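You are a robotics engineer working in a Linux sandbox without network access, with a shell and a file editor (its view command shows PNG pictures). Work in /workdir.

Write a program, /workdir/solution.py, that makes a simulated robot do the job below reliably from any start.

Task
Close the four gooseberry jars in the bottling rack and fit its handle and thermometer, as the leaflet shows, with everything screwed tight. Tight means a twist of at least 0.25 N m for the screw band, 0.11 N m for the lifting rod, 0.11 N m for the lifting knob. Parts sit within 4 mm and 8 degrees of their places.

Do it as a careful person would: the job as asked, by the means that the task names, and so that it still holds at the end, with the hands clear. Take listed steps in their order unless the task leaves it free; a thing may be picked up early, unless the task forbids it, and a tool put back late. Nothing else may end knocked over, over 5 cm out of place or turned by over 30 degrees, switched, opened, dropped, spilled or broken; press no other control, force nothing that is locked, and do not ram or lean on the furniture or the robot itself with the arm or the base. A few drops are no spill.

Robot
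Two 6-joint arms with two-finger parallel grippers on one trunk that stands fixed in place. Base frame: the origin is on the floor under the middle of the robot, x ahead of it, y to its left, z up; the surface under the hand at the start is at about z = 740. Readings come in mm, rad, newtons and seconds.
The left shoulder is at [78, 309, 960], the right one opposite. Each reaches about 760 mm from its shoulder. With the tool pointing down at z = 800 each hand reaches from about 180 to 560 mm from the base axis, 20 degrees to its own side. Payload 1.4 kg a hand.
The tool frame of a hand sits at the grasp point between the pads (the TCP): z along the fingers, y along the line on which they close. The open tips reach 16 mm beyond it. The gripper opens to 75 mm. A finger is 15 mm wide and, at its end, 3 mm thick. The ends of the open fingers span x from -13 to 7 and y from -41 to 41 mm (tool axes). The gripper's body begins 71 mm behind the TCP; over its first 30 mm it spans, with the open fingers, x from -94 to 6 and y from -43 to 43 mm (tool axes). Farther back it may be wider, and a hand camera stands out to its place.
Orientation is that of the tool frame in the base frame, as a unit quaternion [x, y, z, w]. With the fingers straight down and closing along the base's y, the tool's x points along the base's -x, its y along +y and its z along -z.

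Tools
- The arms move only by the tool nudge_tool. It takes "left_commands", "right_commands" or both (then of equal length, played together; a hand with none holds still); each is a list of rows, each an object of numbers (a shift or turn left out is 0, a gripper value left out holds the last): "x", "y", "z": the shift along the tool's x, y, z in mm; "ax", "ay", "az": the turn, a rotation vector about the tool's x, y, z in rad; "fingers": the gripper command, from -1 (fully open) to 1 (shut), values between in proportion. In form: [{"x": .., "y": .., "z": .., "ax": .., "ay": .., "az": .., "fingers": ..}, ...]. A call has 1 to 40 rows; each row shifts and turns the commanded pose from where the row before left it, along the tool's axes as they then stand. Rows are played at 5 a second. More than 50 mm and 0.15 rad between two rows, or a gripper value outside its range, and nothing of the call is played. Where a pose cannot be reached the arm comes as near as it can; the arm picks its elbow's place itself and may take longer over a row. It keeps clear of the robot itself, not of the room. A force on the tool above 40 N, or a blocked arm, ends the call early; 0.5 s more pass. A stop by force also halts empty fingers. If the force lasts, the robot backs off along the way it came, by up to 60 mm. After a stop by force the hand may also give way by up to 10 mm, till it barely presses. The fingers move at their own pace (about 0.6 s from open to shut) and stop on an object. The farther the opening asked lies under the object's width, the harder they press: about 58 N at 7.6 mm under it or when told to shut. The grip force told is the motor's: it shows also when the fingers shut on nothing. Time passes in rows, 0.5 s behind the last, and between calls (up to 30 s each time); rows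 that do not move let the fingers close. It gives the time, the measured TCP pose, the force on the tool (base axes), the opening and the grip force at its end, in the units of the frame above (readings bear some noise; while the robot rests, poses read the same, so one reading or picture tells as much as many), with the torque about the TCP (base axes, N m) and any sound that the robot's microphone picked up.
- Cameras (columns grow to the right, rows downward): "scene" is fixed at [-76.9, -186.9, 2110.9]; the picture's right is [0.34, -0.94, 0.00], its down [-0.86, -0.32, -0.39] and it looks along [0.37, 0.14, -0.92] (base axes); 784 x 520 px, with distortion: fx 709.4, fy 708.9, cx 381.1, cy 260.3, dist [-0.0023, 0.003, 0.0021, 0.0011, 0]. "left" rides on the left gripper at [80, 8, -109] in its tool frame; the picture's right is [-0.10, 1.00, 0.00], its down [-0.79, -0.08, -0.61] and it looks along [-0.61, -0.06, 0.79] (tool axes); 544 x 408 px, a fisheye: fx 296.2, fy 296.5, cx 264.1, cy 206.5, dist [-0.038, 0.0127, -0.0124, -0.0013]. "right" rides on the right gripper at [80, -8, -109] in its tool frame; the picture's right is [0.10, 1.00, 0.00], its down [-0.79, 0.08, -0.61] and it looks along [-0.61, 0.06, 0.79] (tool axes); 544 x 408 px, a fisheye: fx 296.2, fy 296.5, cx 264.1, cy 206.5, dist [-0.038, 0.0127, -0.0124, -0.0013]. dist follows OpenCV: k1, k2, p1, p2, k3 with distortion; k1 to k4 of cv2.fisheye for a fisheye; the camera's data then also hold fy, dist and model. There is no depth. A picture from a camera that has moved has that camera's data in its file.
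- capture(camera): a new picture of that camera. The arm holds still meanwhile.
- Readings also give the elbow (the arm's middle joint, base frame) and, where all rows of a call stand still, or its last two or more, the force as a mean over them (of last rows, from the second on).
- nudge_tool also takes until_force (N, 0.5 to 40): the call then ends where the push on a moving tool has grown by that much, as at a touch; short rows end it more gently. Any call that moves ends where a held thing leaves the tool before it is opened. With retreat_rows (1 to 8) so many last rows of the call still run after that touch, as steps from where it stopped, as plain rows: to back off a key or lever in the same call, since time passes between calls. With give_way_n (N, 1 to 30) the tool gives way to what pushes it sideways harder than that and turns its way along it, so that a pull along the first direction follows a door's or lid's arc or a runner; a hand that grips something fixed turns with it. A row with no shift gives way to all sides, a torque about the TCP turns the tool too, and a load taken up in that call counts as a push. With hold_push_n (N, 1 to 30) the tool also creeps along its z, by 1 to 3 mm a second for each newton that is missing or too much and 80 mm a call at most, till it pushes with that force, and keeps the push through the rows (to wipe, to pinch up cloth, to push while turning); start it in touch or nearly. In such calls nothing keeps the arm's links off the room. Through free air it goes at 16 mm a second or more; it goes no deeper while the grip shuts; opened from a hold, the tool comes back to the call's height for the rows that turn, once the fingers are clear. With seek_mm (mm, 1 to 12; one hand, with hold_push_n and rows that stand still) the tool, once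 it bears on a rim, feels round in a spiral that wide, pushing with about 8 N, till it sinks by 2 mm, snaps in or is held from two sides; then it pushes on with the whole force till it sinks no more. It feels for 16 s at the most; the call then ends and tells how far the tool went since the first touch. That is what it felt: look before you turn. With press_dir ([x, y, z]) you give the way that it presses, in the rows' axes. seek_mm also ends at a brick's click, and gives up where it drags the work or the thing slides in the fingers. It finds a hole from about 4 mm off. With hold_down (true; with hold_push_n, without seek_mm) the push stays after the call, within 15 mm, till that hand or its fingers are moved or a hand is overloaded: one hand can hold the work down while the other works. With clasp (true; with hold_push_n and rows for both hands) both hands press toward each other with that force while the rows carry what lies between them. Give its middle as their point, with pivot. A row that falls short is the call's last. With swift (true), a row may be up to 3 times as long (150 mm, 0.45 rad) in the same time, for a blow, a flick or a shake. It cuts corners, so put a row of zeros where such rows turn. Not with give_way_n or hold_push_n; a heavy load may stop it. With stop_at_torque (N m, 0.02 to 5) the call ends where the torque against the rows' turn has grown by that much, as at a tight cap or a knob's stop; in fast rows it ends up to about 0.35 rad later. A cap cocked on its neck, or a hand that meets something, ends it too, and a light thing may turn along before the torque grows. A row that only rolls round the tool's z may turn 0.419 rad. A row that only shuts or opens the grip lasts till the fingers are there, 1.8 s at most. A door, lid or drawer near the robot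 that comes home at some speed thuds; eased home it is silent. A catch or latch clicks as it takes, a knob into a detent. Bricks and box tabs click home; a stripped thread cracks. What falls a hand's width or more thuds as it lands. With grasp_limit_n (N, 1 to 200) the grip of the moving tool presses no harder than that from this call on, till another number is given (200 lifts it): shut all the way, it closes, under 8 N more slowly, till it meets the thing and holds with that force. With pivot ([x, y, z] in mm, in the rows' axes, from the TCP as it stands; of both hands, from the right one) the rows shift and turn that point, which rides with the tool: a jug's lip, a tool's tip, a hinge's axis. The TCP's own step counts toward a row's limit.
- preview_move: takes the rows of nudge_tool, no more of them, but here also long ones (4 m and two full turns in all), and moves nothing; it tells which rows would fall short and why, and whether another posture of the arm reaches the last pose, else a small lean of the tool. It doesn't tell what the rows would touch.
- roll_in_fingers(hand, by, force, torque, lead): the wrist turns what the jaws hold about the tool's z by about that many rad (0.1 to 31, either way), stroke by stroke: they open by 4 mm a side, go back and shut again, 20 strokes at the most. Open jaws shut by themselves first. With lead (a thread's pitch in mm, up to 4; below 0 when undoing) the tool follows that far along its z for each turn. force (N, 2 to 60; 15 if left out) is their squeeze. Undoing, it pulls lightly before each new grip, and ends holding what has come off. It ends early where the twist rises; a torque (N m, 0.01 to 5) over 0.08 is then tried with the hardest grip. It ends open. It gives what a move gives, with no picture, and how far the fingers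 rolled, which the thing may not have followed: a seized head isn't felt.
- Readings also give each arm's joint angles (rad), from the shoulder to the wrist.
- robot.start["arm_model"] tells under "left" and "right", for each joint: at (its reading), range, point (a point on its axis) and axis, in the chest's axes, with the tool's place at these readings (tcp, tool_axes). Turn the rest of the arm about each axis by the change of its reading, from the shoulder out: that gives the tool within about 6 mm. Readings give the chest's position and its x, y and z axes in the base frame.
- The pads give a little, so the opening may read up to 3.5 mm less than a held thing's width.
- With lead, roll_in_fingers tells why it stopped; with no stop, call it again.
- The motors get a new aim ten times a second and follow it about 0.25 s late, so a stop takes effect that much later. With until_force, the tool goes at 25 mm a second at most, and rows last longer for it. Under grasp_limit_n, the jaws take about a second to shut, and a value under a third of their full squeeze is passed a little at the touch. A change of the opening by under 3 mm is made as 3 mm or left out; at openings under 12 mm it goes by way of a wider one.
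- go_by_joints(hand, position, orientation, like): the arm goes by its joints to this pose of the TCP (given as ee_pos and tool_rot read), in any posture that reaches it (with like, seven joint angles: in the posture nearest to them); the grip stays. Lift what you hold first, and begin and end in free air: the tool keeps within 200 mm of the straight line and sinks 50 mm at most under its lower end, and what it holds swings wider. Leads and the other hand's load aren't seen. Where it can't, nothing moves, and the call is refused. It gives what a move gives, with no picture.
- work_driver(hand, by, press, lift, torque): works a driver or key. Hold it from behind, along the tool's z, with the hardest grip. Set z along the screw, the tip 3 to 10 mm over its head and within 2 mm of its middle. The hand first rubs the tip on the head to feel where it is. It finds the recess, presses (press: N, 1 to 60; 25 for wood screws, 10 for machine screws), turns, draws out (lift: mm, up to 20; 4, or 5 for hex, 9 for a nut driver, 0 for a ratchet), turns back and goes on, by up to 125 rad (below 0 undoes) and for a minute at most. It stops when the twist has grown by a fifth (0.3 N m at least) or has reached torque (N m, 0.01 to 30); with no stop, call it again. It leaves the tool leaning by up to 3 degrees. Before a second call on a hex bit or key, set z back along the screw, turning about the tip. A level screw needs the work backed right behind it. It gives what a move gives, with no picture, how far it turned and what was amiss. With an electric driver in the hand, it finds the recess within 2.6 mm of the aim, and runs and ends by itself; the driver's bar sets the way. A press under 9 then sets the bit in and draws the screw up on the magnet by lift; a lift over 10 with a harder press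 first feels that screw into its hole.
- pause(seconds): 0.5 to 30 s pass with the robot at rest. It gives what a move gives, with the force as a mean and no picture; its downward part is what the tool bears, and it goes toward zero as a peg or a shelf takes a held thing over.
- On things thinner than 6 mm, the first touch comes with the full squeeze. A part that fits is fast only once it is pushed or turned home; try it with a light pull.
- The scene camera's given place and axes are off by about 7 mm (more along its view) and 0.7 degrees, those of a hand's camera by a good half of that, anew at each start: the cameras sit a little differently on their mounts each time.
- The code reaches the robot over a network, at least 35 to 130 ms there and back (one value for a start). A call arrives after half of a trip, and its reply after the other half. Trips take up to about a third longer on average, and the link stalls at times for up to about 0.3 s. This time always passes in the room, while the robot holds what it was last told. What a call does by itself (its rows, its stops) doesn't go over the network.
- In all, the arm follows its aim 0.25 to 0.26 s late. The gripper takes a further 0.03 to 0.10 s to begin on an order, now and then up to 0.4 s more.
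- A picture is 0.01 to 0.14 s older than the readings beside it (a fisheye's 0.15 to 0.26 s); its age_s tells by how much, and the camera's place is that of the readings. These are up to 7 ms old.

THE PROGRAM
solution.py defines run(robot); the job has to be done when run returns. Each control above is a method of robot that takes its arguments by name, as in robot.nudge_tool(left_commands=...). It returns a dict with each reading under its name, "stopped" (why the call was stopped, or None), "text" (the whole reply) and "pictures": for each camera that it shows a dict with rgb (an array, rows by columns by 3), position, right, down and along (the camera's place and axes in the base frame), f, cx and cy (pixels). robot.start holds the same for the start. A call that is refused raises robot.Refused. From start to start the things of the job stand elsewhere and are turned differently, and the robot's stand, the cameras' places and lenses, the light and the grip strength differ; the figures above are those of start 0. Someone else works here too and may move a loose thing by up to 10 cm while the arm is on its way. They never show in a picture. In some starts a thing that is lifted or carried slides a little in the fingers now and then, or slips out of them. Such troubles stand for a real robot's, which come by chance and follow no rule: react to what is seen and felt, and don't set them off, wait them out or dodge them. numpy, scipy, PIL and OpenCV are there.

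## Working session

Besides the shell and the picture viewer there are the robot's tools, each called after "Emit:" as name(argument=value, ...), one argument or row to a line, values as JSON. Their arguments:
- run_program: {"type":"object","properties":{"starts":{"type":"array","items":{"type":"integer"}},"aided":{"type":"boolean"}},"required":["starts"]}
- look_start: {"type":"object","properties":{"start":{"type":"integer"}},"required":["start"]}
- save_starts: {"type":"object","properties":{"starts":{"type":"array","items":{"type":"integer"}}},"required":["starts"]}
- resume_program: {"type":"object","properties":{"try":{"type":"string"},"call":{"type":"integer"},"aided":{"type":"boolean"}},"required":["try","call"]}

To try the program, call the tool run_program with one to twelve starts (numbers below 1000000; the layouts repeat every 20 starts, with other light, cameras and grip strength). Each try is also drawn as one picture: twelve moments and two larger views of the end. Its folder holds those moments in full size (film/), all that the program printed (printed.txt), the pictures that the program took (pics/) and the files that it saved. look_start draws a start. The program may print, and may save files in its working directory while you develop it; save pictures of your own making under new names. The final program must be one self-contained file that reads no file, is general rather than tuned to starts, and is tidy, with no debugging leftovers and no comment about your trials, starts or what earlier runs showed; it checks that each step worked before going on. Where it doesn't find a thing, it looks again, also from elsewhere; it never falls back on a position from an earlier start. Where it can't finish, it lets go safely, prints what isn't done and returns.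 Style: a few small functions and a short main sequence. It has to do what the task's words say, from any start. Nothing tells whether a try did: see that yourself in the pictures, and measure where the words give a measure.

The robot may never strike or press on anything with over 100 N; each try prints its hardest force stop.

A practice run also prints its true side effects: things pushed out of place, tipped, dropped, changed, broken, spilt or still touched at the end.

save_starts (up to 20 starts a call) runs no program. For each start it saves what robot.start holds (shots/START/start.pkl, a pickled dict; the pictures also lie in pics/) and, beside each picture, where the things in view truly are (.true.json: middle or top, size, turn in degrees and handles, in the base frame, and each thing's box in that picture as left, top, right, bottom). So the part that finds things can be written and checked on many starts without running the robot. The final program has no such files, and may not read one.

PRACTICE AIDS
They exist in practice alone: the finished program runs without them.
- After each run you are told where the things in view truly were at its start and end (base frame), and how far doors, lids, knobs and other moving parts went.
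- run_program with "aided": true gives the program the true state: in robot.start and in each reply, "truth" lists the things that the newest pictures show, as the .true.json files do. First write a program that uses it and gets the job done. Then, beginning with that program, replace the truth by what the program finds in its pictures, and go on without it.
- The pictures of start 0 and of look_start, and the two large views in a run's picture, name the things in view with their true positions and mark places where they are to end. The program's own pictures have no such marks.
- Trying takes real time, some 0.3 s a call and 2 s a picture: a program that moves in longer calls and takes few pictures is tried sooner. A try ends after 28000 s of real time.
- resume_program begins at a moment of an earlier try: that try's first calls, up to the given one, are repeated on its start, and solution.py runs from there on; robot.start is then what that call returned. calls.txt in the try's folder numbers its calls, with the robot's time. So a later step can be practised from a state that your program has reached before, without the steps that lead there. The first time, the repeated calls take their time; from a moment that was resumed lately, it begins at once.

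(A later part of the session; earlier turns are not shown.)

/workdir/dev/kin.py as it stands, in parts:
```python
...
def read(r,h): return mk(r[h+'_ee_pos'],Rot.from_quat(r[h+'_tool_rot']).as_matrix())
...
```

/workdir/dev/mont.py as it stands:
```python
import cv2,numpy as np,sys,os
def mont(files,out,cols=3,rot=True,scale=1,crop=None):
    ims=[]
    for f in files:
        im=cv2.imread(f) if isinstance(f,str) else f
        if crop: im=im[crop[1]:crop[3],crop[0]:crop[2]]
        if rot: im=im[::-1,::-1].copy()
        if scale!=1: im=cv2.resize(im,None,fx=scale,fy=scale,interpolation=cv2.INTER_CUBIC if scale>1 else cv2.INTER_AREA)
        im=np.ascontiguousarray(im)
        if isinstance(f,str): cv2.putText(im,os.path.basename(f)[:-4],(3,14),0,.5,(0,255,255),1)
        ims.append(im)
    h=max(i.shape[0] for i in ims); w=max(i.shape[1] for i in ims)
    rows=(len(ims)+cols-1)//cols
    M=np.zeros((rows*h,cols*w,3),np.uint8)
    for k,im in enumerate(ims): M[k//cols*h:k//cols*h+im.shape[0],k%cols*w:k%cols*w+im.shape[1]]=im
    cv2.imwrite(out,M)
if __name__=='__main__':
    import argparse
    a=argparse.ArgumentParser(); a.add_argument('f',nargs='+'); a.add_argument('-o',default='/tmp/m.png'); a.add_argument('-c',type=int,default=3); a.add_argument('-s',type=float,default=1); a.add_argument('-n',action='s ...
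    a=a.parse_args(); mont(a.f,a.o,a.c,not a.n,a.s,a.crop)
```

View /tmp/m1.png

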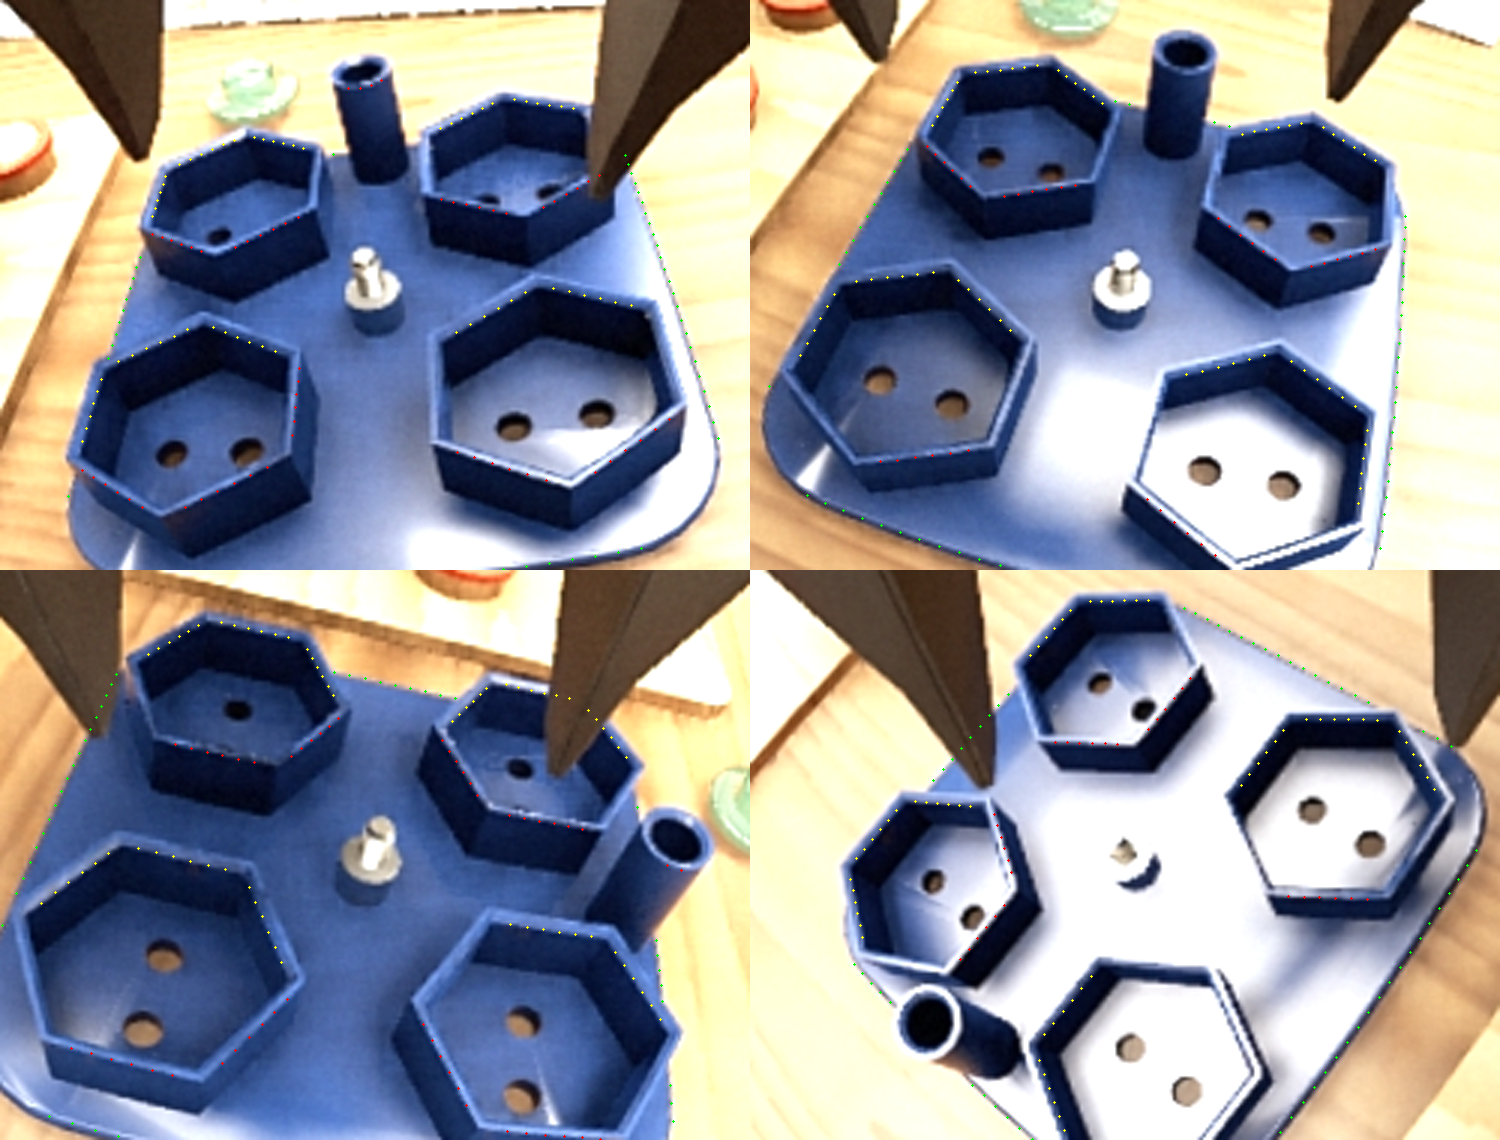

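```bash
mkdir -p /workdir/src; cd /workdir
cat > src/a_geo.py <<'E'
import cv2
import numpy as np
from scipy.optimize import least_squares
from scipy.spatial.transform import Rotation

TABLE = 740.0
UP = np.array([0.0, 0.0, 1.0])


class Trouble(Exception):
    """A step did not work."""


# ---------------------------------------------------------------- geometry

def unit(v):
    return v / (np.linalg.norm(v, axis=-1, keepdims=True) + 1e-12)


def turn(vector):
    """Rotation matrix of a rotation vector."""
    return cv2.Rodrigues(np.asarray(vector, float))[0]


def turn_of(matrix):
    """Rotation vector of a rotation matrix."""
    return Rotation.from_matrix(matrix[:3, :3]).as_rotvec()


def frame(place=(0, 0, 0), axes=np.eye(3)):
    pose = np.eye(4)
    pose[:3, :3], pose[:3, 3] = axes, place
    return pose


def spin(degrees):
    return turn([0, 0, np.radians(degrees)])


def carry(pose, points):
    return np.asarray(points, float) @ pose[:3, :3].T + pose[:3, 3]


def inverse(pose):
    return frame(-pose[:3, :3].T @ pose[:3, 3], pose[:3, :3].T)


def shifted(pose, by):
    return frame(pose[:3, 3] + by, pose[:3, :3])


def nudged(pose, step):
    """The pose shifted by step[:3] and turned about itself by step[3:], in base axes."""
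    return frame(pose[:3, 3] + step[:3], turn(step[3:]) @ pose[:3, :3])


def gap(a, b):
    """The step that takes pose a to pose b."""
    return np.r_[b[:3, 3] - a[:3, 3], turn_of(b[:3, :3] @ a[:3, :3].T)]


def squared(axes):
    u, _, vt = np.linalg.svd(np.asarray(axes, float))
    return u @ vt


def heading(pose):
    return np.degrees(np.arctan2(pose[1, 0], pose[0, 0]))


def lean(pose):
    return np.degrees(np.arccos(np.clip(pose[2, 2], -1, 1)))


def wrapped(degrees, period=360):
    return (degrees + period / 2) % period - period / 2


def pointing(yaw, pitch=0.0):
    """Tool axes: fingers down, tipped forward by pitch, the whole turned by yaw (degrees)."""
    return spin(yaw) @ turn([0, -np.radians(pitch), 0]) @ np.diag([-1.0, 1.0, -1.0])


def compass(count, offset=0.0):
    """Level unit vectors all round."""
    angles = np.radians(offset) + np.arange(count) * 2 * np.pi / count
    return np.c_[np.cos(angles), np.sin(angles), np.zeros(count)]
E
cat > src/b_arm.py <<'E'


# ---------------------------------------------------------------- arms

JOINTS = [0, 1, 3, 4, 5, 6]
PLAY = np.radians([0.14, 0.03, 0.03, 0.03, 0.05, 0.02])
ROW_KEYS = ("x", "y", "z", "ax", "ay", "az")


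class Chain:
    """An arm's kinematics, with the joint offsets and the camera's seat that calibration finds."""

    def __init__(self, start, side):
        model, chest = start["arm_model"][side], np.array(start["chest position"])
        self.rest = np.array(model["at"])[JOINTS]
        self.low, self.high = np.array(model["range"])[JOINTS].T
        self.points = np.array(model["point"])[JOINTS] + chest
        self.axes = unit(np.array(model["axis"])[JOINTS])
        self.tool = frame(model["tcp"] + chest, squared(np.transpose(model["tool_axes"])))
        self.mount = inverse(self.tool) @ camera_pose(start["pictures"][side])
        self.errors = np.zeros(16)

    def links(self, angles):
        """Tool pose, and each joint's place and axis."""
        pose, points, axes = np.eye(4), [], []
        for point, axis, angle in zip(self.points, self.axes, angles - self.rest):
            points.append(carry(pose, point))
            axes.append(pose[:3, :3] @ axis)
            rotation = turn(axis * angle)
            pose = pose @ frame(point - rotation @ point, rotation)
        return pose @ self.tool, np.array(points), np.array(axes)

    def solve(self, pose, angles, rounds=25):
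        """Joint angles for a pose, from a guess, and by how much they miss it."""
        scale = np.array([1, 1, 1, 200, 200, 200.0])
        for _ in range(rounds):
            tool, points, axes = self.links(angles)
            miss = gap(tool, pose) * scale
            if np.linalg.norm(miss) < 0.02:
                break
            slope = np.c_[np.cross(axes, tool[:3, 3] - points), axes] * scale
            step = np.linalg.solve(slope @ slope.T + 25 * np.eye(6), slope @ miss)
            angles = np.clip(angles + step / max(1, np.abs(step).max() / 0.5), self.low, self.high)
        return angles, np.linalg.norm(miss)

    def weight_torques(self, angles):
        tool, points, axes = self.links(angles)
        places = np.array([(points[1] + points[2]) / 2, (points[2] + points[3]) / 2, points[4], points[5],
                           carry(tool, [-40, 0, -110])])
        weights = np.array([15, 14, 4.5, 4, 8]) * 1e-3
        moments = [weights[j - 1:] @ np.cross(UP, places[j - 1:] - points[j]) @ axes[j] for j in range(1, 5)]
        return np.array(moments)

    def twist(self, angles, errors=None):
        """How far the joints truly stand from their readings."""
        errors = self.errors if errors is None else errors
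        return errors[:6] + np.r_[0, errors[12:16] * self.weight_torques(angles), 0]

    def true_tool(self, angles, errors=None):
        return self.links(angles + self.twist(angles, errors))[0]

    def true_mount(self, errors=None):
        return nudged(self.mount, (self.errors if errors is None else errors)[6:12])
E
cat > src/c_view.py <<'E'


# ---------------------------------------------------------------- pictures

BRIGHT = np.array([1, 1, 1.0]) / 3
WARM = np.array([1, 0, -1.0]) / 2


def camera_pose(picture):
    return frame(picture["position"], squared(np.transpose([picture[k] for k in ("right", "down", "along")])))


class View:
    """A picture with its lens, its camera's pose and the pixels that the hand leaves free."""

    def __init__(self, picture, pose):
        self.pose, self.dist, self.fisheye = pose, picture["dist"], picture["model"] == "fisheye"
        self.focal = np.array([picture["f"], picture["fy"]])
        self.centre = np.array([picture["cx"], picture["cy"]])
        self.rgb = cv2.GaussianBlur(np.float32(picture["rgb"]), (0, 0), 0.6)
        self.free = np.ones(self.rgb.shape[:2], np.uint8)
        if self.fisheye:
            rows, columns = np.indices(self.free.shape)
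            self.free[np.hypot(columns - self.centre[0], rows - self.centre[1]) > 0.98 * self.focal[0]] = 0

    @property
    def eye(self):
        return self.pose[:3, 3]

    def bend(self, radius):
        """The lens's factor on an angle (fisheye) or on its tangent."""
        k, square = self.dist, radius * radius
        return 1 + square * (k[0] + square * (k[1] + (square * (k[2] + square * k[3]) if self.fisheye else 0)))

    def pixels(self, points):
        local = (np.asarray(points, float) - self.eye) @ self.pose[:3, :3]
        off = np.hypot(local[..., 0], local[..., 1]) + 1e-9
        angle = np.minimum(np.arctan2(off, local[..., 2]), 1.3)
        radius = angle if self.fisheye else np.tan(angle)
        return local[..., :2] * (radius * self.bend(radius) / off)[..., None] * self.focal + self.centre

    def rays(self, pixels):
        flat = (np.asarray(pixels, float) - self.centre) / self.focal
        radius = seen = np.linalg.norm(flat, axis=-1, keepdims=True)
        for _ in range(8):
            radius = np.minimum(seen / self.bend(radius), 1.3)
        angle = radius if self.fisheye else np.arctan(radius)
        return np.concatenate([unit(flat) * np.sin(angle), np.cos(angle)], -1) @ self.pose[:3, :3].T

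    def ground(self, pixels, height):
        rays = self.rays(pixels)
        return self.eye + rays * (height - self.eye[2]) / rays[..., 2:]

    def shows(self, pixels):
        return sample(self.free, pixels, cv2.INTER_NEAREST) > 0

    def colours(self, pixels):
        return sample(self.rgb, pixels)


def sample(image, pixels, method=cv2.INTER_LINEAR):
    pixels = np.float32(pixels)
    flat = pixels.reshape(-1, 2)
    grid = np.resize(flat, (len(flat) // 1024 + 1, 1024, 2))
    values = cv2.remap(image, grid, None, method).reshape(-1, *image.shape[2:])
    return values[:len(flat)].reshape(pixels.shape[:-1] + image.shape[2:])


class Edges:
    """Points on a thing's visible edges, in its own frame.

    Each has the edge's direction, a direction that leads across it, and the change of colour that way
    (zeros where any change will do)."""

    def __init__(self, points, along, across, change):
        self.points = np.reshape(points, (-1, 3)).astype(float)
        self.along, self.across, self.change = (np.broadcast_to(a, self.points.shape) for a in (along, across, change))

    def fields(self):
        return self.points, self.along, self.across, self.change

    def __getitem__(self, chosen):
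        return Edges(*(a[chosen] for a in self.fields()))

    def __add__(self, other):
        return Edges(*(np.vstack(pair) for pair in zip(self.fields(), other.fields())))

    def drawn(self, view, pose):
        """Pixels and unit normals in a view."""
        pixels, along, across = view.pixels(carry(pose, [self.points, self.points + 0.3 * self.along,
                                                         self.points + 0.3 * self.across]))
        normals = unit((along - pixels)[:, ::-1] * [1, -1])
        return pixels, normals * np.where(((across - pixels) * normals).sum(1) < 0, -1, 1)[:, None]


def steps_across(view, pixels, normals, change, reach):
    """For each edge point, the size of the colour step at half-pixel offsets along its normal."""
    offsets = np.arange(-reach - 1, reach + 1.01, 0.5)
    line = pixels[:, None] + offsets[:, None] * normals[:, None]
    sideways = (normals[:, ::-1] * [1, -1])[:, None]
    profile = sum(view.colours(line + k * sideways) for k in (-1, 0, 1)) / 3
    steps = profile[:, 2:] - profile[:, :-2]
    sizes = np.where(change.any(1)[:, None], (steps * change[:, None]).sum(2), np.linalg.norm(steps, axis=2) / 1.7)
    return offsets[1:-1], sizes * view.shows(line[:, 1:-1])


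def find_edges(view, pose, edges, reach):
    """The edges that the view can show, where it has them, their normals and their strength."""
    pixels, normals = edges.drawn(view, pose)
    shown = view.shows(pixels)
    edges, pixels, normals = edges[shown], pixels[shown], normals[shown]
    offsets, sizes = steps_across(view, pixels, normals, edges.change, reach)
    left, middle, right = sizes[:, :-2], sizes[:, 1:-1], sizes[:, 2:]
    peaks = middle * ((middle >= left) & (middle >= right))
    best = np.argmax(np.sqrt(np.maximum(peaks, 0)) * np.exp(-0.5 * (offsets[1:-1] / reach) ** 2), 1)
    a, b, c, strength = (v[np.arange(len(best)), best] for v in (left, middle, right, peaks))
    offset = offsets[best + 1] + 0.5 * np.clip(0.5 * (a - c) / np.minimum(a - 2 * b + c, -1e-6), -1, 1)
    return edges, pixels + offset[:, None] * normals, normals, np.clip((strength - 1.5) / 4, 0, 1)


class Fit:
    """A pose fitted to edges, with the share of them that it meets and its information matrix."""

    def __init__(self, pose, share, count, information):
        self.pose, self.share, self.count, self.information = pose, share, count, information


def fit_pose(views, pose, outline, spread, reaches=(6, 4, 3, 2, 2)):
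    """Move a pose till the outline lies on the views' edges; spread is its prior (mm and degrees, base axes)."""
    prior, stiffness = pose, 1 / (np.r_[spread[:3], np.radians(spread[3:])] + 1e-6) ** 2
    probes = np.diag([0.1, 0.1, 0.1, 0.002, 0.002, 0.002])
    for reach in reaches:
        found = [(v, *find_edges(v, pose, outline(carry(inverse(pose), v.eye)), reach)) for v in views]
        trust = np.concatenate([f[4] for f in found])

        def misses(at):
            return np.concatenate([((v.pixels(carry(at, e.points)) - px) * n).sum(1) for v, e, px, n, _ in found])

        miss = misses(pose)
        slope = np.array([(misses(nudged(pose, p)) - miss) / p.sum() for p in probes])
        for _ in range(3):
            weights = trust / (1 + (miss / (0.25 * reach + 0.1)) ** 2) ** 2
            information = (slope * weights) @ slope.T
            step = np.linalg.solve(information + np.diag(stiffness), stiffness * gap(pose, prior) - slope @ (weights * miss))
            pose = nudged(pose, step)
            miss = misses(pose)
    met = trust * (np.abs(miss) < 0.8)
    return Fit(pose, met.sum() / max(len(met), 1), met.sum(), information)
E
cat > src/d_rack.py <<'E'


# ---------------------------------------------------------------- the rack

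POCKETS = np.array([[47, -47, 0], [47, 47, 0], [-47, -47, 0], [-47, 47, 0.0]])
SLEEVE = np.array([75.0, 0, 0])


def circle(centre, radius, change, count=32):
    out = compass(count)
    return Edges(centre + radius * out, np.cross(UP, out), out, change)


def hexagon(centre, apothem, change, count=6):
    out = np.repeat(compass(6, 30), count, 0)
    along = np.cross(UP, out)
    spots = np.tile(np.linspace(-0.42, 0.42, count), 6)[:, None] * apothem
    return Edges(centre + apothem * out + spots * along, along, out, change)


def facing(edges, eye):
    return (unit(eye - edges.points) * edges.across).sum(1)


def rack_outline(eye, filled=()):
    """The pockets' rims and the plate's sides, less what the pockets, the sleeve and jars in them hide."""
    out = np.repeat(compass(4), 20, 0)
    along = np.cross(UP, out)
    plate = Edges(out * [89.3, 87.3, 0] + np.tile(np.linspace(-62, 62, 20), 4)[:, None] * along + 4.6 * UP, along, out, WARM)
    edges = plate[facing(plate, eye) < 0]
    for index, pocket in enumerate(POCKETS):
        outer, inner = hexagon(pocket + 26 * UP, 30, -BRIGHT), hexagon(pocket + 26 * UP, 26.8, BRIGHT)
        edges += outer[facing(outer, eye) > 0.15]
        if index not in filled:
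            edges += inner[facing(inner, eye) < -0.15]
    sight = unit(eye - edges.points)
    heights = np.arange(7, 100, 3.0)
    passing = edges.points[:, None] + sight[:, None] * ((heights - edges.points[:, 2:]) / sight[:, 2:])[..., None]
    blocked = (np.linalg.norm((passing - SLEEVE)[..., :2], axis=2) < 12) & (heights < 52)
    for index, pocket in enumerate(POCKETS):
        inside = ((passing - pocket) @ compass(6, 30).T).max(2)
        blocked |= (inside < 32) & (heights < 26) | (inside < 28) & (index in filled)
    return edges[~(blocked & (heights > edges.points[:, 2:] + 1.5)).any(1)]


def blueness(rgb):
    return (rgb[..., 2] - rgb[..., 0]) / (rgb[..., 2] + rgb[..., 0] + 20)


def table_grid(step, height, near=(450, 0), half=(300, 650)):
    x, y = np.meshgrid(*(np.arange(c - h, c + h + 1e-6, step) for c, h in zip(near[:2], half)), indexing="ij")
    return np.stack([x, y, np.full(x.shape, float(height))], -1)


def rack_guess(view, near=(450, 0), half=(250, 450)):
    """The middle and the heading of the blue square on the table, or None."""
    grid = table_grid(2, TABLE + 15, near, half)
    pixels = view.pixels(grid)
    blue = np.uint8((blueness(view.colours(pixels)) > 0.14) & view.shows(pixels))
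    blue = cv2.morphologyEx(blue, cv2.MORPH_CLOSE, np.ones((9, 9), np.uint8))
    patches = [cv2.convexHull(c) for c in cv2.findContours(blue, cv2.RETR_EXTERNAL, cv2.CHAIN_APPROX_NONE)[0]]
    patch = max(patches, key=cv2.contourArea, default=None)
    if patch is None or not 3500 < cv2.contourArea(patch) < 14000:
        return None
    (column, row), _, angle = cv2.minAreaRect(patch)
    return frame([*(grid[0, 0, :2] + [2 * row, 2 * column]), TABLE], spin(wrapped(-angle, 90)))


def edge_score(view, pose, edges, shifts, reach):
    """How well the edges are met when their picture is shifted by each of some pixel offsets."""
    pixels, normals = edges.drawn(view, pose)
    moved = pixels + shifts[:, None]
    steps = ((view.colours(moved + reach * normals) - view.colours(moved - reach * normals)) * edges.change).sum(2)
    return (np.tanh(steps / 15) * view.shows(moved)).mean(1)


def spot_rack(view, guess, doubt):
    """The rack's pose as one view has it; the guess may be off by doubt pixels."""
    loose = [30, 30, 30, 6, 6, 6]
    shifts = table_grid(2, 0, (0, 0), (doubt, doubt))[..., :2].reshape(-1, 2)
    trials = []
    for yaw in ((-8, -4, 0, 4, 8) if doubt > 12 else (0,)):
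        for scale in ((0.94, 1, 1.06) if doubt > 12 else (1,)):
            pose = frame(view.eye + scale * (guess[:3, 3] - view.eye), spin(yaw) @ guess[:3, :3])
            scores = edge_score(view, pose, rack_outline(carry(inverse(pose), view.eye)), shifts, 1.5)
            ray = view.rays(view.pixels(pose[:3, 3]) + shifts[scores.argmax()])
            swing = turn(np.cross(unit(pose[:3, 3] - view.eye), ray))
            trials.append((scores.max(), frame(view.eye + swing @ (pose[:3, 3] - view.eye), swing @ pose[:3, :3])))
    trials.sort(key=lambda trial: -trial[0])
    fits = [fit_pose([view], pose, rack_outline, loose, (6, 5, 4, 3, 2, 2)) for _, pose in trials[:3]]
    return max(fits, key=lambda fit: fit.count)


# ---------------------------------------------------------------- calibration

ERROR_MEAN = np.r_[np.zeros(12), np.radians([0.04, 0.08, 0.15, 0.2])]
ERROR_SPREAD = np.r_[np.radians([2.5] * 6), [2.5] * 3, np.radians([0.25] * 3), np.radians([0.05, 0.08, 0.15, 0.2])]


class Sighting:
    """The rack's pose in a hand camera's frame, with the joint angles at the time."""

    def __init__(self, chain, angles, view, fit):
        self.chain, self.angles, self.local = chain, angles, inverse(view.pose) @ fit.pose
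        noise = np.linalg.inv(fit.information * 4 + 1e-6 * np.eye(6)) + np.diag(np.r_[[0.3] * 3, np.radians([0.07] * 3)] ** 2)
        self.whiten = np.linalg.cholesky(np.linalg.inv(noise)).T

    def rack(self, errors=None):
        return self.chain.true_tool(self.angles, errors) @ self.chain.true_mount(errors) @ self.local


def calibrate(sightings):
    """Set the chains' errors so that all sightings show one level rack; returns its pose."""
    chains = list({id(s.chain): s.chain for s in sightings}.values())
    first = sightings[-1].rack()

    def unpack(x):
        errors = {id(c): ERROR_MEAN + ERROR_SPREAD * x[3 + 16 * i:19 + 16 * i] for i, c in enumerate(chains)}
        return frame([x[0], x[1], TABLE], spin(x[2])), errors

    def misses(x):
        rack, errors = unpack(x)
        seen = [s.whiten @ gap(rack, s.rack(errors[id(s.chain)])) for s in sightings]
        return np.r_[np.concatenate([m / (1 + m @ m / 30) ** 0.25 for m in seen]), x[3:]]

    guess = np.r_[first[:2, 3], heading(first), np.concatenate([(c.errors - ERROR_MEAN) / ERROR_SPREAD for c in chains])]
    result = least_squares(misses, guess, method="lm", max_nfev=12 * (len(guess) + 1), xtol=1e-5, ftol=1e-4)
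    rack, errors = unpack(result.x)
    for chain in chains:
        chain.errors = errors[id(chain)]
    return rack
E
cat > dev/lib.py <<'E'
import glob,pickle,sys,json,time
for _f in sorted(glob.glob('/workdir/src/[a-y]_*.py')): exec(compile(open(_f).read(),_f,'exec'))
np.set_printoptions(precision=2,suppress=True,linewidth=200)
from mont import mont
def load(run): return pickle.load(open(f'/workdir/runs/{run}/log.pkl','rb'))
E
cat > /tmp/b.py <<'E'
import sys;sys.path.insert(0,'/workdir/dev')
from lib import *
for i in range(20):
    s=pickle.load(open(f'/workdir/shots/{i}/start.pkl','rb'));p=s['pictures']['scene'];g=rack_guess(View(p,camera_pose(p)))
    t=json.load(open(f'/workdir/shots/{i}/pics/000_scene.true.json'))['things'][0]
    print(i,None if g is None else ((g[:2,3]-t['centre'][:2]).round(),round(heading(g)-t['yaw']-90)),end='; ')
for run in('005_start0','005_start18'):
    L=load(run);K={h:Chain(L[0],h) for h in('left','right')};S=[]
    p=[r for r in L if r.get('cam')=='scene'][0]['pictures']['scene'];rack=rack_guess(View(p,camera_pose(p)));print('\n',run,rack[:3,3],heading(rack))
    prev={h:np.array(L[0][h+'_joint angles'])[JOINTS] for h in K};cnt={h:0 for h in K};t0=time.time()
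    for r in L[1:]:
        if 'cmd' in r: h=r['hand'];q=np.array(r[h+'_joint angles'])[JOINTS];dq=q-prev[h];prev[h]=q
        elif r['cam']!='scene':
            h=r['cam'];k=K[h];p=r['pictures'][h];q=k.solve(camera_pose(p)@inverse(k.mount),q)[0]-PLAY*np.sign(dq)
            v=View(p,k.true_tool(q)@k.true_mount());v.free[(v.rgb.max(2)<110)&(blueness(v.rgb)<.05)]=0
            f=spot_rack(v,rack,40 if cnt[h]<1 else 16 if cnt[h]<3 else 6);cnt[h]+=1
            d=gap(rack,f.pose);print(h[0],'%.2f'%f.share,int(f.count),d[:3].round(1),np.degrees(d[3:]).round(1),end=' | ' if cnt[h]%3 else '\n')
            if f.share>.5:
                S.append(Sighting(k,q,v,f))
                if cnt[h] in(1,2,3,6,16): rack=calibrate(S)
    print('\nrack',rack[:3,3],heading(rack),time.time()-t0)
    for h,k in K.items(): print(h,np.degrees(k.errors[:6]),k.errors[6:9],np.degrees(k.errors[9:]))
    print('rms',np.sqrt(np.mean([gap(rack,s.rack())**2 for s in S],0))*[1,1,1,57,57,57])
E
OMP_NUM_THREADS=1 python3 /tmp/b.py
```

```text
0 (array([14., 49.]), -26); 1 (array([30., 23.]), 48); 2 (array([ 7., 15.]), 1); 3 (array([ 8., 29.]), -1); 4 None; 5 None; 6 None; 7 (array([14., 53.]), -38); 8 None; 9 None; 10 None; 11 (array([30., 32.]), -47); 12 None; 13 None; 14 (array([18., 29.]), -39); 15 (array([37., 42.]), 55); 16 (array([-6.,  5.]), -2); 17 (array([ 6., 15.]), 1); 18 None; 19 (array([26.,  3.]), 0); 
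 005_start0 [461.79 -44.6  740.  ] 42.61405944824219
r 0.26 37 [ 19.  -17.1  -2.4] [-0.5  2.1 -5.5] | r 0.20 29 [-13.9   0.8   4.9] [-0.1 -0.3 -4.3] | r 0.25 37 [ 7.7 14.1  8.5] [ 1.  -3.1  9.5]
r 0.22 32 [-3.6  6.7  1.4] [ 1.2  2.8 -0.2] | r 0.14 21 [-4.4  3.7 -0.9] [-1.2  0.6  0. ] | r 0.24 30 [-2.2  0.1  8.5] [-1.3  0.4 -0.5]
r 0.17 25 [-4.5  9.  -0.7] [3.3 0.4 0.3] | r 0.17 17 [-6.2 -0.2 -5.7] [0.8 0.8 0.2] | r 0.18 26 [-0.4  4.8  2.9] [-1.  -1.9 -0.7]
r 0.16 23 [-8.8  7.3  3.7] [ 1.1  3.3 -0.2] | r 0.13 20 [-4.3  5.   0.8] [1.6 3.1 0.1] | r 0.14 18 [-2.2  6.7  4.9] [-0.4 -0.3  0.2]
r 0.08 8 [4.8 1.2 2.7] [ 1.3 -0.4 -0.2] | r 0.13 17 [-5.1  3.7 -7. ] [ 0.1 -0.5 -1.4] | r 0.17 21 [-0.2 -0.  11. ] [0.7 1.4 1.9]
r 0.19 25 [5.4 2.9 7.9] [ 3.2 -1.1  3.2] | l 0.31 35 [-31.4  24.5  -5.6] [ 3.9  2.8 11.4] | l 0.37 27 [ 23.4  -4.7 -21.6] [-2.6 -0.1  7.2] | l 0.18 27 [ 7.9 10.5  0.9] [2.2 0.9 8.1]
l 0.11 15 [  6.5  -2.2 -11.9] [ 3.2 -2.7  2.7] | l 0.10 12 [-6.6  6.8  2.8] [3.2 2.7 0.9] | l 0.13 16 [10.5 -4.4 -5.1] [ 1.4 -3.6 -0.2]
l 0.12 16 [-5.5 -6.2 -5.3] [-0.7 -0.4 -2.9] | l 0.10 15 [-1.2  9.4  0.7] [3.1 1.4 0.7] | l 0.10 14 [-7.3 -1.6  0.7] [-1.4  4.9 -2.3]
l 0.10 13 [ 1.8 -1.2  3.3] [ 0.  -0.3  0.3] | l 0.12 14 [-4.5  2.9 -2.1] [ 2.2  1.4 -0.9] | l 0.11 14 [1.7 4.2 1. ] [ 1.9 -0.5  2.2]
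l 0.11 17 [0.1 1.2 0.2] [ 0.1 -0.1 -0.1] | l 0.13 13 [ 5.3 -4.4  3.3] [-3.  -2.7  0.1] | l 0.21 26 [  2.4   2.4 -12.9] [0.  1.9 1.8]
l 0.15 20 [-0.6  5.4 -6.1] [-1.5  1.2  1.3] | 
rack [461.79 -44.6  740.  ] 42.61405944824219 2.0083067417144775
left [0. 0. 0. 0. 0. 0.] [0. 0. 0.] [0. 0. 0. 0. 0. 0. 0.]
right [0. 0. 0. 0. 0. 0.] [0. 0. 0.] [0. 0. 0. 0. 0. 0. 0.]
numpy/_core/fromnumeric.py:3860: RuntimeWarning: Mean of empty slice.
  return _methods._mean(a, axis=axis, dtype=dtype,
numpy/_core/_methods.py:144: RuntimeWarning: invalid value encountered in scalar divide
  ret = ret.dtype.type(ret / rcount)
Traceback (most recent call last):
  File "/tmp/b.py", line 23, in <module>
    print('rms',np.sqrt(np.mean([gap(rack,s.rack())**2 for s in S],0))*[1,1,1,57,57,57])
                ~~~~~~~~~~~~~~~~~~~~~~~~~~~~~~~~~~~~~~~~~~~~~~~~~~~~~~^~~~~~~~~~~~~~~~~
TypeError: can't multiply sequence by non-int of type 'numpy.float64'
```

```bash
cd /workdir; cat > /tmp/b.py <<'E'
import sys;sys.path.insert(0,'/workdir/dev')
from lib import *
ims=[]
for i in range(20):
    s=pickle.load(open(f'/workdir/shots/{i}/start.pkl','rb'));p=s['pictures']['scene'];v=View(p,camera_pose(p))
    t=json.load(open(f'/workdir/shots/{i}/pics/000_scene.true.json'))['things'][0]
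    g=table_grid(2,755,t['centre'],(150,150));c=v.colours(v.pixels(g))
    ims.append(np.vstack([c[...,::-1].astype(np.uint8),cv2.applyColorMap(np.uint8(np.clip(blueness(c)*400+128,0,255)),cv2.COLORMAP_JET)]))
mont(ims,'/tmp/m1.png',10,rot=False)
mont([f'/workdir/shots/{i}/pics/000_{h}.png' for i in range(20) for h in('left','right')],'/tmp/m2.png',8,scale=.4)
E
python3 /tmp/b.py
```

```text
(no output)
```

View /tmp/m1.png

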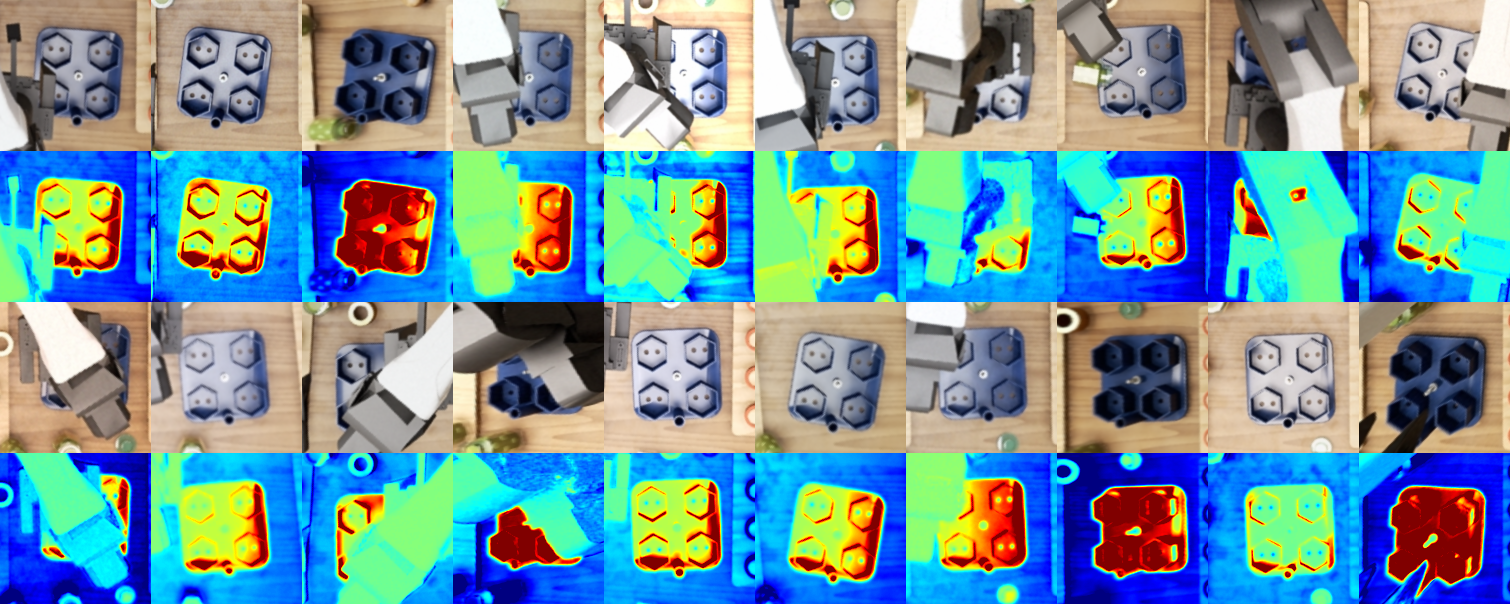

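View /tmp/m2.png

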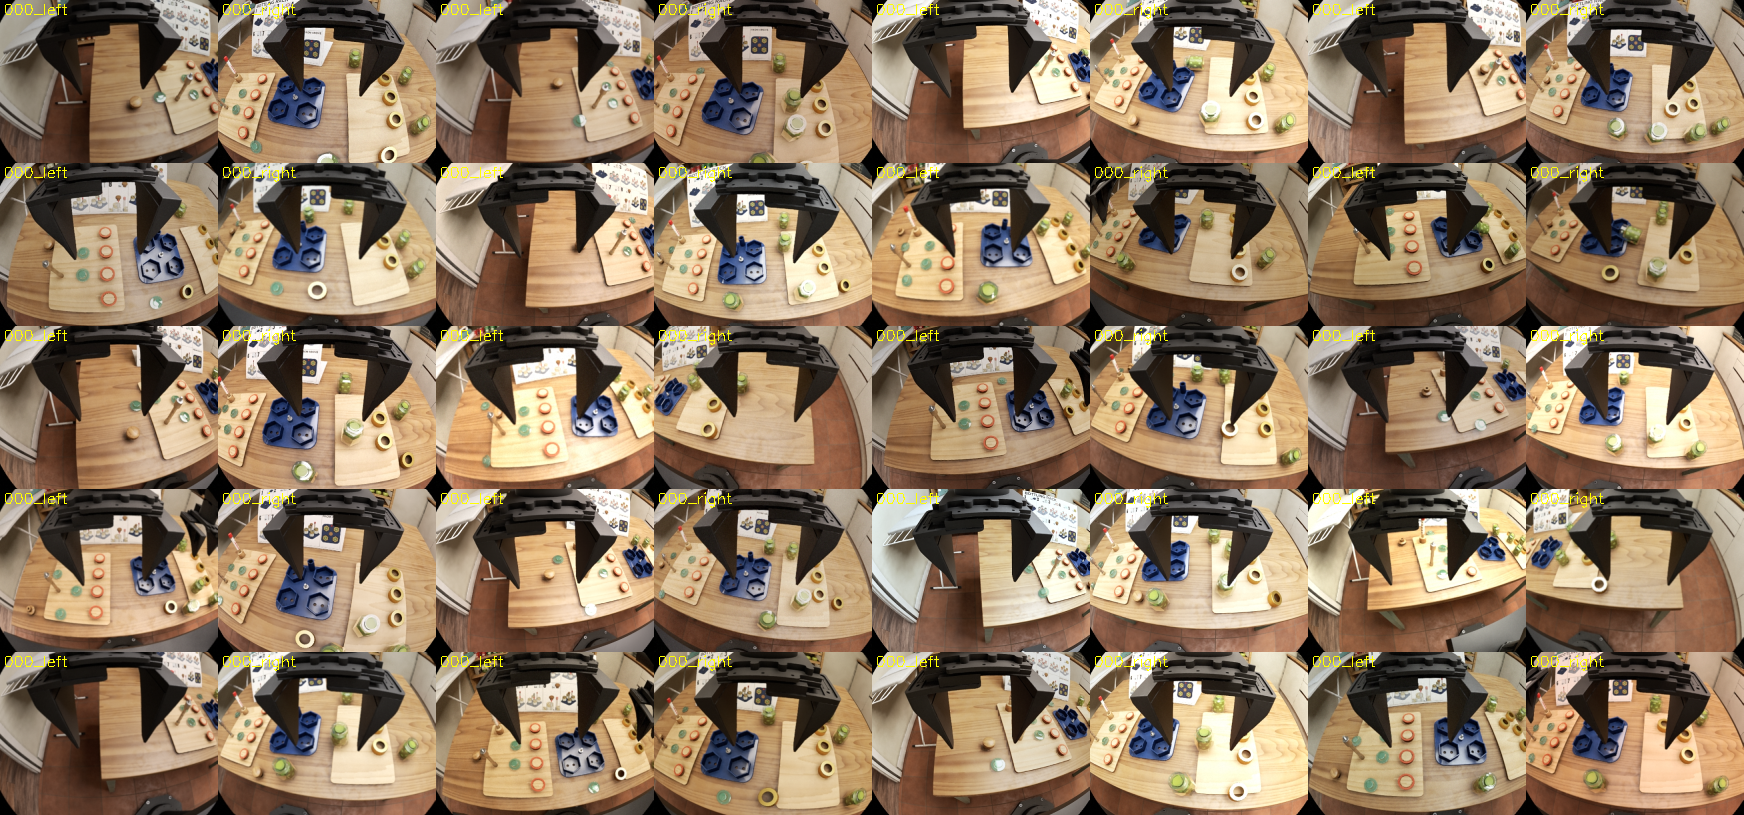

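```bash
cd /workdir; python3 - <<'E'
s=open('/workdir/src/d_rack.py').read()
a=s.index('def rack_guess');b=s.index('def edge_score')
s=s[:a]+'''def disc_mean(image, radius):
    kernel = np.float32(np.hypot(*np.ogrid[-int(radius):int(radius) + 1, -int(radius):int(radius) + 1]) <= radius)
    return cv2.filter2D(np.float32(image), -1, kernel / kernel.sum())


def rack_guess(view, near=(450, 0), half=(300, 500)):
    """The place on the table that is bluest against its surroundings."""
    grid = table_grid(4, TABLE + 12, near, half)
    pixels = view.pixels(grid)
    blue = blueness(view.colours(pixels))
    blue = np.minimum(np.where(view.shows(pixels), blue, np.median(blue)), 0.2)
    inner = disc_mean(blue, 22)
    score = inner - (disc_mean(blue, 34) * 34 ** 2 - disc_mean(blue, 27) * 27 ** 2) / (34 ** 2 - 27 ** 2)
    score += disc_mean(blue > 0.1, 22) / 4
    return frame([*grid.reshape(-1, 3)[score.argmax(), :2], TABLE])


'''+s[b:]
s=s.replace('''def spot_rack(view, guess, doubt):
    """The rack's pose as one view has it; the guess may be off by doubt pixels."""''','''def spot_rack(view, guess, doubt, yaws=(0,), scales=(1,)):
    """The rack's pose as one view has it; the guess may be off by doubt pixels."""''')
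s=s.replace("for yaw in ((-8, -4, 0, 4, 8) if doubt > 12 else (0,)):","for yaw in yaws:").replace("for scale in ((0.94, 1, 1.06) if doubt > 12 else (1,)):","for scale in scales:")
open('/workdir/src/d_rack.py','w').write(s)
E
cat > /tmp/b.py <<'E'
import sys;sys.path.insert(0,'/workdir/dev')
from lib import *
for i in range(20):
    s=pickle.load(open(f'/workdir/shots/{i}/start.pkl','rb'));p=s['pictures']['scene'];v=View(p,camera_pose(p));g=rack_guess(v);f=spot_rack(v,g,12,range(-45,46,5));g=f.pose
    t=json.load(open(f'/workdir/shots/{i}/pics/000_scene.true.json'))['things'][0]
    print(i,(g[:2,3]-t['centre'][:2]).round(),round(heading(g)-t['yaw']-90),'%.2f'%f.share,end='; ')
for run in('005_start0','005_start18'):
    L=load(run);K={h:Chain(L[0],h) for h in('left','right')};S=[]
    p=[r for r in L if r.get('cam')=='scene'][0]['pictures']['scene'];v=View(p,camera_pose(p));g=spot_rack(v,rack_guess(v),12,range(-45,46,5)).pose;rack=frame([*g[:2,3],TABLE],spin(heading(g)));print('\n',run,rack[:3,3],heading(rack))
    prev={h:np.array(L[0][h+'_joint angles'])[JOINTS] for h in K};cnt={h:0 for h in K};t0=time.time()
    for r in L[1:]:
        if 'cmd' in r: h=r['hand'];q=np.array(r[h+'_joint angles'])[JOINTS];dq=q-prev[h];prev[h]=q
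        elif r['cam']!='scene':
            h=r['cam'];k=K[h];p=r['pictures'][h];q=k.solve(camera_pose(p)@inverse(k.mount),q)[0]-PLAY*np.sign(dq)
            v=View(p,k.true_tool(q)@k.true_mount());v.free[(v.rgb.max(2)<110)&(blueness(v.rgb)<.05)]=0
            f=spot_rack(v,rack,50,(-8,-4,0,4,8),(.94,1,1.06)) if cnt[h]<1 else spot_rack(v,rack,16 if cnt[h]<3 else 6);cnt[h]+=1
            d=gap(rack,f.pose);print(h[0],'%.2f'%f.share,int(f.count),d[:3].round(1),np.degrees(d[3:]).round(1),end=' | ' if cnt[h]%4 else '\n')
            if f.share>.5:
                S.append(Sighting(k,q,v,f))
                if cnt[h] in(1,2,3,6,16): rack=calibrate(S)
    print('rack',rack[:3,3],heading(rack),time.time()-t0)
    for h,k in K.items(): print(h,np.degrees(k.errors[:6]),k.errors[6:9],np.degrees(k.errors[9:]))
    print('rms',np.sqrt(np.mean([gap(rack,s.rack())**2 for s in S],0))*[1,1,1,57,57,57])
E
OMP_NUM_THREADS=1 python3 /tmp/b.py
```

```text
0 [-3.  5.] 0 0.90; 1 [-5. -2.] 1 0.89; 2 [ 4. 12.] 0 0.98; 3 [3. 1.] -1 0.72; 4 [-8.  6.] 0 0.62; 5 [7. 6.] 1 0.62; 6 [-130. -629.] 1 0.19; 7 [-9. 16.] 0 1.00; 8 [313. 287.] -34 0.25; 9 [-3. 15.] 1 0.80; 10 [285. 295.] 31 0.45; 11 [-0. -5.] -1 0.98; 12 [21.  6.] 0 0.39; 13 [-4.  8.] -7 0.36; 14 [-11.  -7.] -1 0.99; 15 [ 6. 11.] 2 1.00; 16 [-8.  2.] 1 0.97; 17 [6. 3.] 0 0.93; 18 [ 1. 16.] 0 0.90; 19 [ 6. 13.] 0 0.76; 
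 005_start0 [433.25 -71.35 740.  ] -4.051244467625665
r 0.94 140 [  2.   -9.7 -10.8] [-2.5  1.8  2.9] | r 0.97 148 [ 1.  -0.7 -0.4] [0.2 0.5 0. ] | r 1.00 134 [1.4 3.  1.2] [ 0.1 -0.2 -0.2] | r 0.90 112 [-0.4 -0.6 -0.1] [-0.1 -0.3  0. ]
r 0.95 139 [0.2 0.  0.1] [ 0.1 -0.1  0.2] | r 0.98 136 [-1.7  0.5 -0.8] [-0.2 -0.2  0.2] | r 0.97 132 [ 0.1  0.2 -0.1] [ 0.  -0.1  0. ] | r 0.84 113 [-0.8  0.5 -0.3] [ 0.1 -0.1  0.1]
r 0.96 149 [-0.8 -0.1  0.1] [-0.2  0.2  0. ] | r 0.77 103 [-0.8  0.8  1.3] [0.9 0.5 0.6] | r 0.74 86 [1.4 1.  0.5] [ 0.5 -0.   0.2] | r 1.00 127 [-0.1  0.9  0.3] [ 0.  -0.   0.1]
r 0.66 81 [ 0.1 -0.5  1.1] [1.3 0.6 1.3] | r 0.73 107 [-0.8  0.5  1.1] [0.4 0.  0.2] | r 0.85 121 [0.3 0.4 0.2] [ 0.1 -0.1  0. ] | r 0.74 103 [-0.1  0.1 -0.1] [0.1 0.1 0.1]
l 0.81 104 [-5.9 17.2 -4.3] [ 3.5  3.5 -2. ] | l 0.67 60 [-1.6 -0.7  1.6] [ 0.5 -1.5  0.8] | l 0.65 94 [-4.7 -0.3  0.1] [-0.4  1.4 -0.3] | l 0.82 107 [ 0.9 -3.  -0.1] [ 0.4 -0.1  0.2]
l 0.19 19 [ 3.6 -2.8  2. ] [ 3.3 -1.9  1.9] | l 0.81 107 [ 0.3 -1.3 -0.4] [-0.4 -0.1  0.1] | l 0.69 102 [-0.8  0.1  0.9] [ 0.3 -0.2  0.4] | l 0.74 95 [-0.9  0.4  0.2] [-0.1 -0.  -0. ]
l 0.66 81 [-0.1 -1.3  1.1] [0.8 0.1 0.7] | l 0.82 102 [ 1.9  0.4 -1. ] [-0.2 -0.2 -0.1] | l 0.70 83 [-0.2  0.7  1.1] [ 0.1 -0.1 -0.2] | l 0.89 119 [-0.8  0.5 -0.9] [-0.1  0.  -0. ]
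l 0.70 90 [-0.4  0.6 -0.5] [-0.   0.2 -0.1] | l 0.73 83 [ 1.6 -1.1 -0.5] [-0.1 -0.1  0.1] | l 0.82 108 [-2.  -0.9  0.4] [ 0.1 -1.3  0.2] | l 0.86 118 [ 0.1  0.8 -0.9] [ 0.1 -0.2  0.1]
rack [454.22 -85.95 740.  ] -4.90014760925449 10.936335325241089
left [ 1.3   0.72 -1.29 -4.48  0.98  1.32] [ 3.06 -0.05 -0.97] [-0.11 -0.11 -0.01  0.01  0.03  0.03  0.26]
right [-2.3  -0.68 -0.11 -2.92 -0.24  2.1 ] [ 3.85  1.17 -1.79] [-0.16 -0.25 -0.01  0.04  0.14  0.12  0.41]
rms [0.65 0.53 0.64 0.35 0.38 0.32]

 005_start18 [467.85 -12.18 740.  ] 2.1584823655740175
r 0.94 142 [  1.9 -14.7   1.4] [-0.4  0.5 -0.4] | r 0.97 147 [-1.7  0.3 -1.9] [-0.  -0.1 -0.1] | r 0.99 146 [ 1.7 -0.   1.7] [ 0.2 -0.3 -0.1] | r 0.91 118 [ 0.1  0.4 -1. ] [ 0.3 -0.4  0. ]
r 0.93 141 [ 0.8 -0.  -0.5] [0.2 0.2 0.2] | r 0.97 136 [-1.5  0.7 -0.6] [ 0.4 -0.4  0.2] | r 0.98 136 [ 0.2 -0.1 -0.3] [ 0.1 -0.1  0.1] | r 0.83 116 [-1.3  0.8 -0.4] [0.2 0.  0.1]
r 0.91 142 [-1.2 -0.4  0. ] [-0.2  0.2 -0.1] | r 0.99 128 [0.2 0.6 0.2] [ 0.1 -0.   0. ] | r 0.58 69 [ 0.2 -0.2  1. ] [-1.3  0.3  0.6] | r 0.78 119 [-0.5  0.6  0.1] [0.3 0.1 0.1]
r 0.88 124 [-0.1  0.1 -0.3] [ 0.2 -0.   0. ] | r 0.79 121 [-0.6  0.2 -0.5] [0.2 0.2 0.1] | r 0.97 146 [-0.8 -1.5 -1.2] [-0.3 -0.1  0.1] | r 0.80 105 [-1.1  0.6  0.4] [0.7 0.4 0.3]
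l 0.98 107 [ 1.4 -8.9 11.2] [-0.3 -1.2  0.5] | l 0.69 101 [ 2.4  0.  -0.1] [-0.1 -0.3 -0.1] | l 0.95 126 [-0.6  2.7  2.1] [0.1 0.2 0.1] | l 0.97 132 [-1.1  0.4 -0.8] [ 0.3  0.5 -0.1]
l 0.99 117 [-1.8 -0.1 -1.8] [ 0.2  0.4 -0.1] | l 0.91 137 [-0.3  0.3 -0.3] [0.1 0.2 0.1] | l 0.83 95 [ 0.4  1.6 -0.3] [-0.1  0.2  0.3] | l 0.81 109 [ 0.8 -0.2  0.1] [-0.1  0.1 -0. ]
l 0.98 126 [ 0.7 -0.  -0.6] [-0.1 -0.1  0. ] | l 0.97 144 [-0.4  0.8 -0.1] [-0.1  0.1  0.1] | l 1.00 134 [-0.6  0.6 -0.8] [-0.   0.1  0. ] | l 0.91 115 [0.2 0.7 0.2] [-0.1  0.1  0. ]
l 0.92 117 [ 0.8 -0.   0. ] [-0.2  0.1  0. ] | l 0.89 132 [-0.6  1.  -0.9] [0.3 0.3 0.2] | l 0.97 138 [ 0.7  0.6 -1. ] [ 0.1 -0.1  0.2] | l 0.98 143 [-0.5  0.4 -0.2] [-0.   0.1  0. ]
rack [468.95 -25.72 740.  ] 2.6181576335475607 10.429285049438477
left [-1.2   0.99 -0.72  0.17 -1.28 -2.02] [-0.42 -1.08  2.28] [-0.03 -0.27  0.04 -0.02  0.12  0.1   0.32]
right [-0.1   0.31 -0.39 -0.93 -0.49 -0.72] [-0.3  -1.92 -0.71] [-0.38 -0.22  0.03 -0.    0.12  0.18  0.22]
rms [0.43 0.48 0.45 0.3  0.12 0.14]
```

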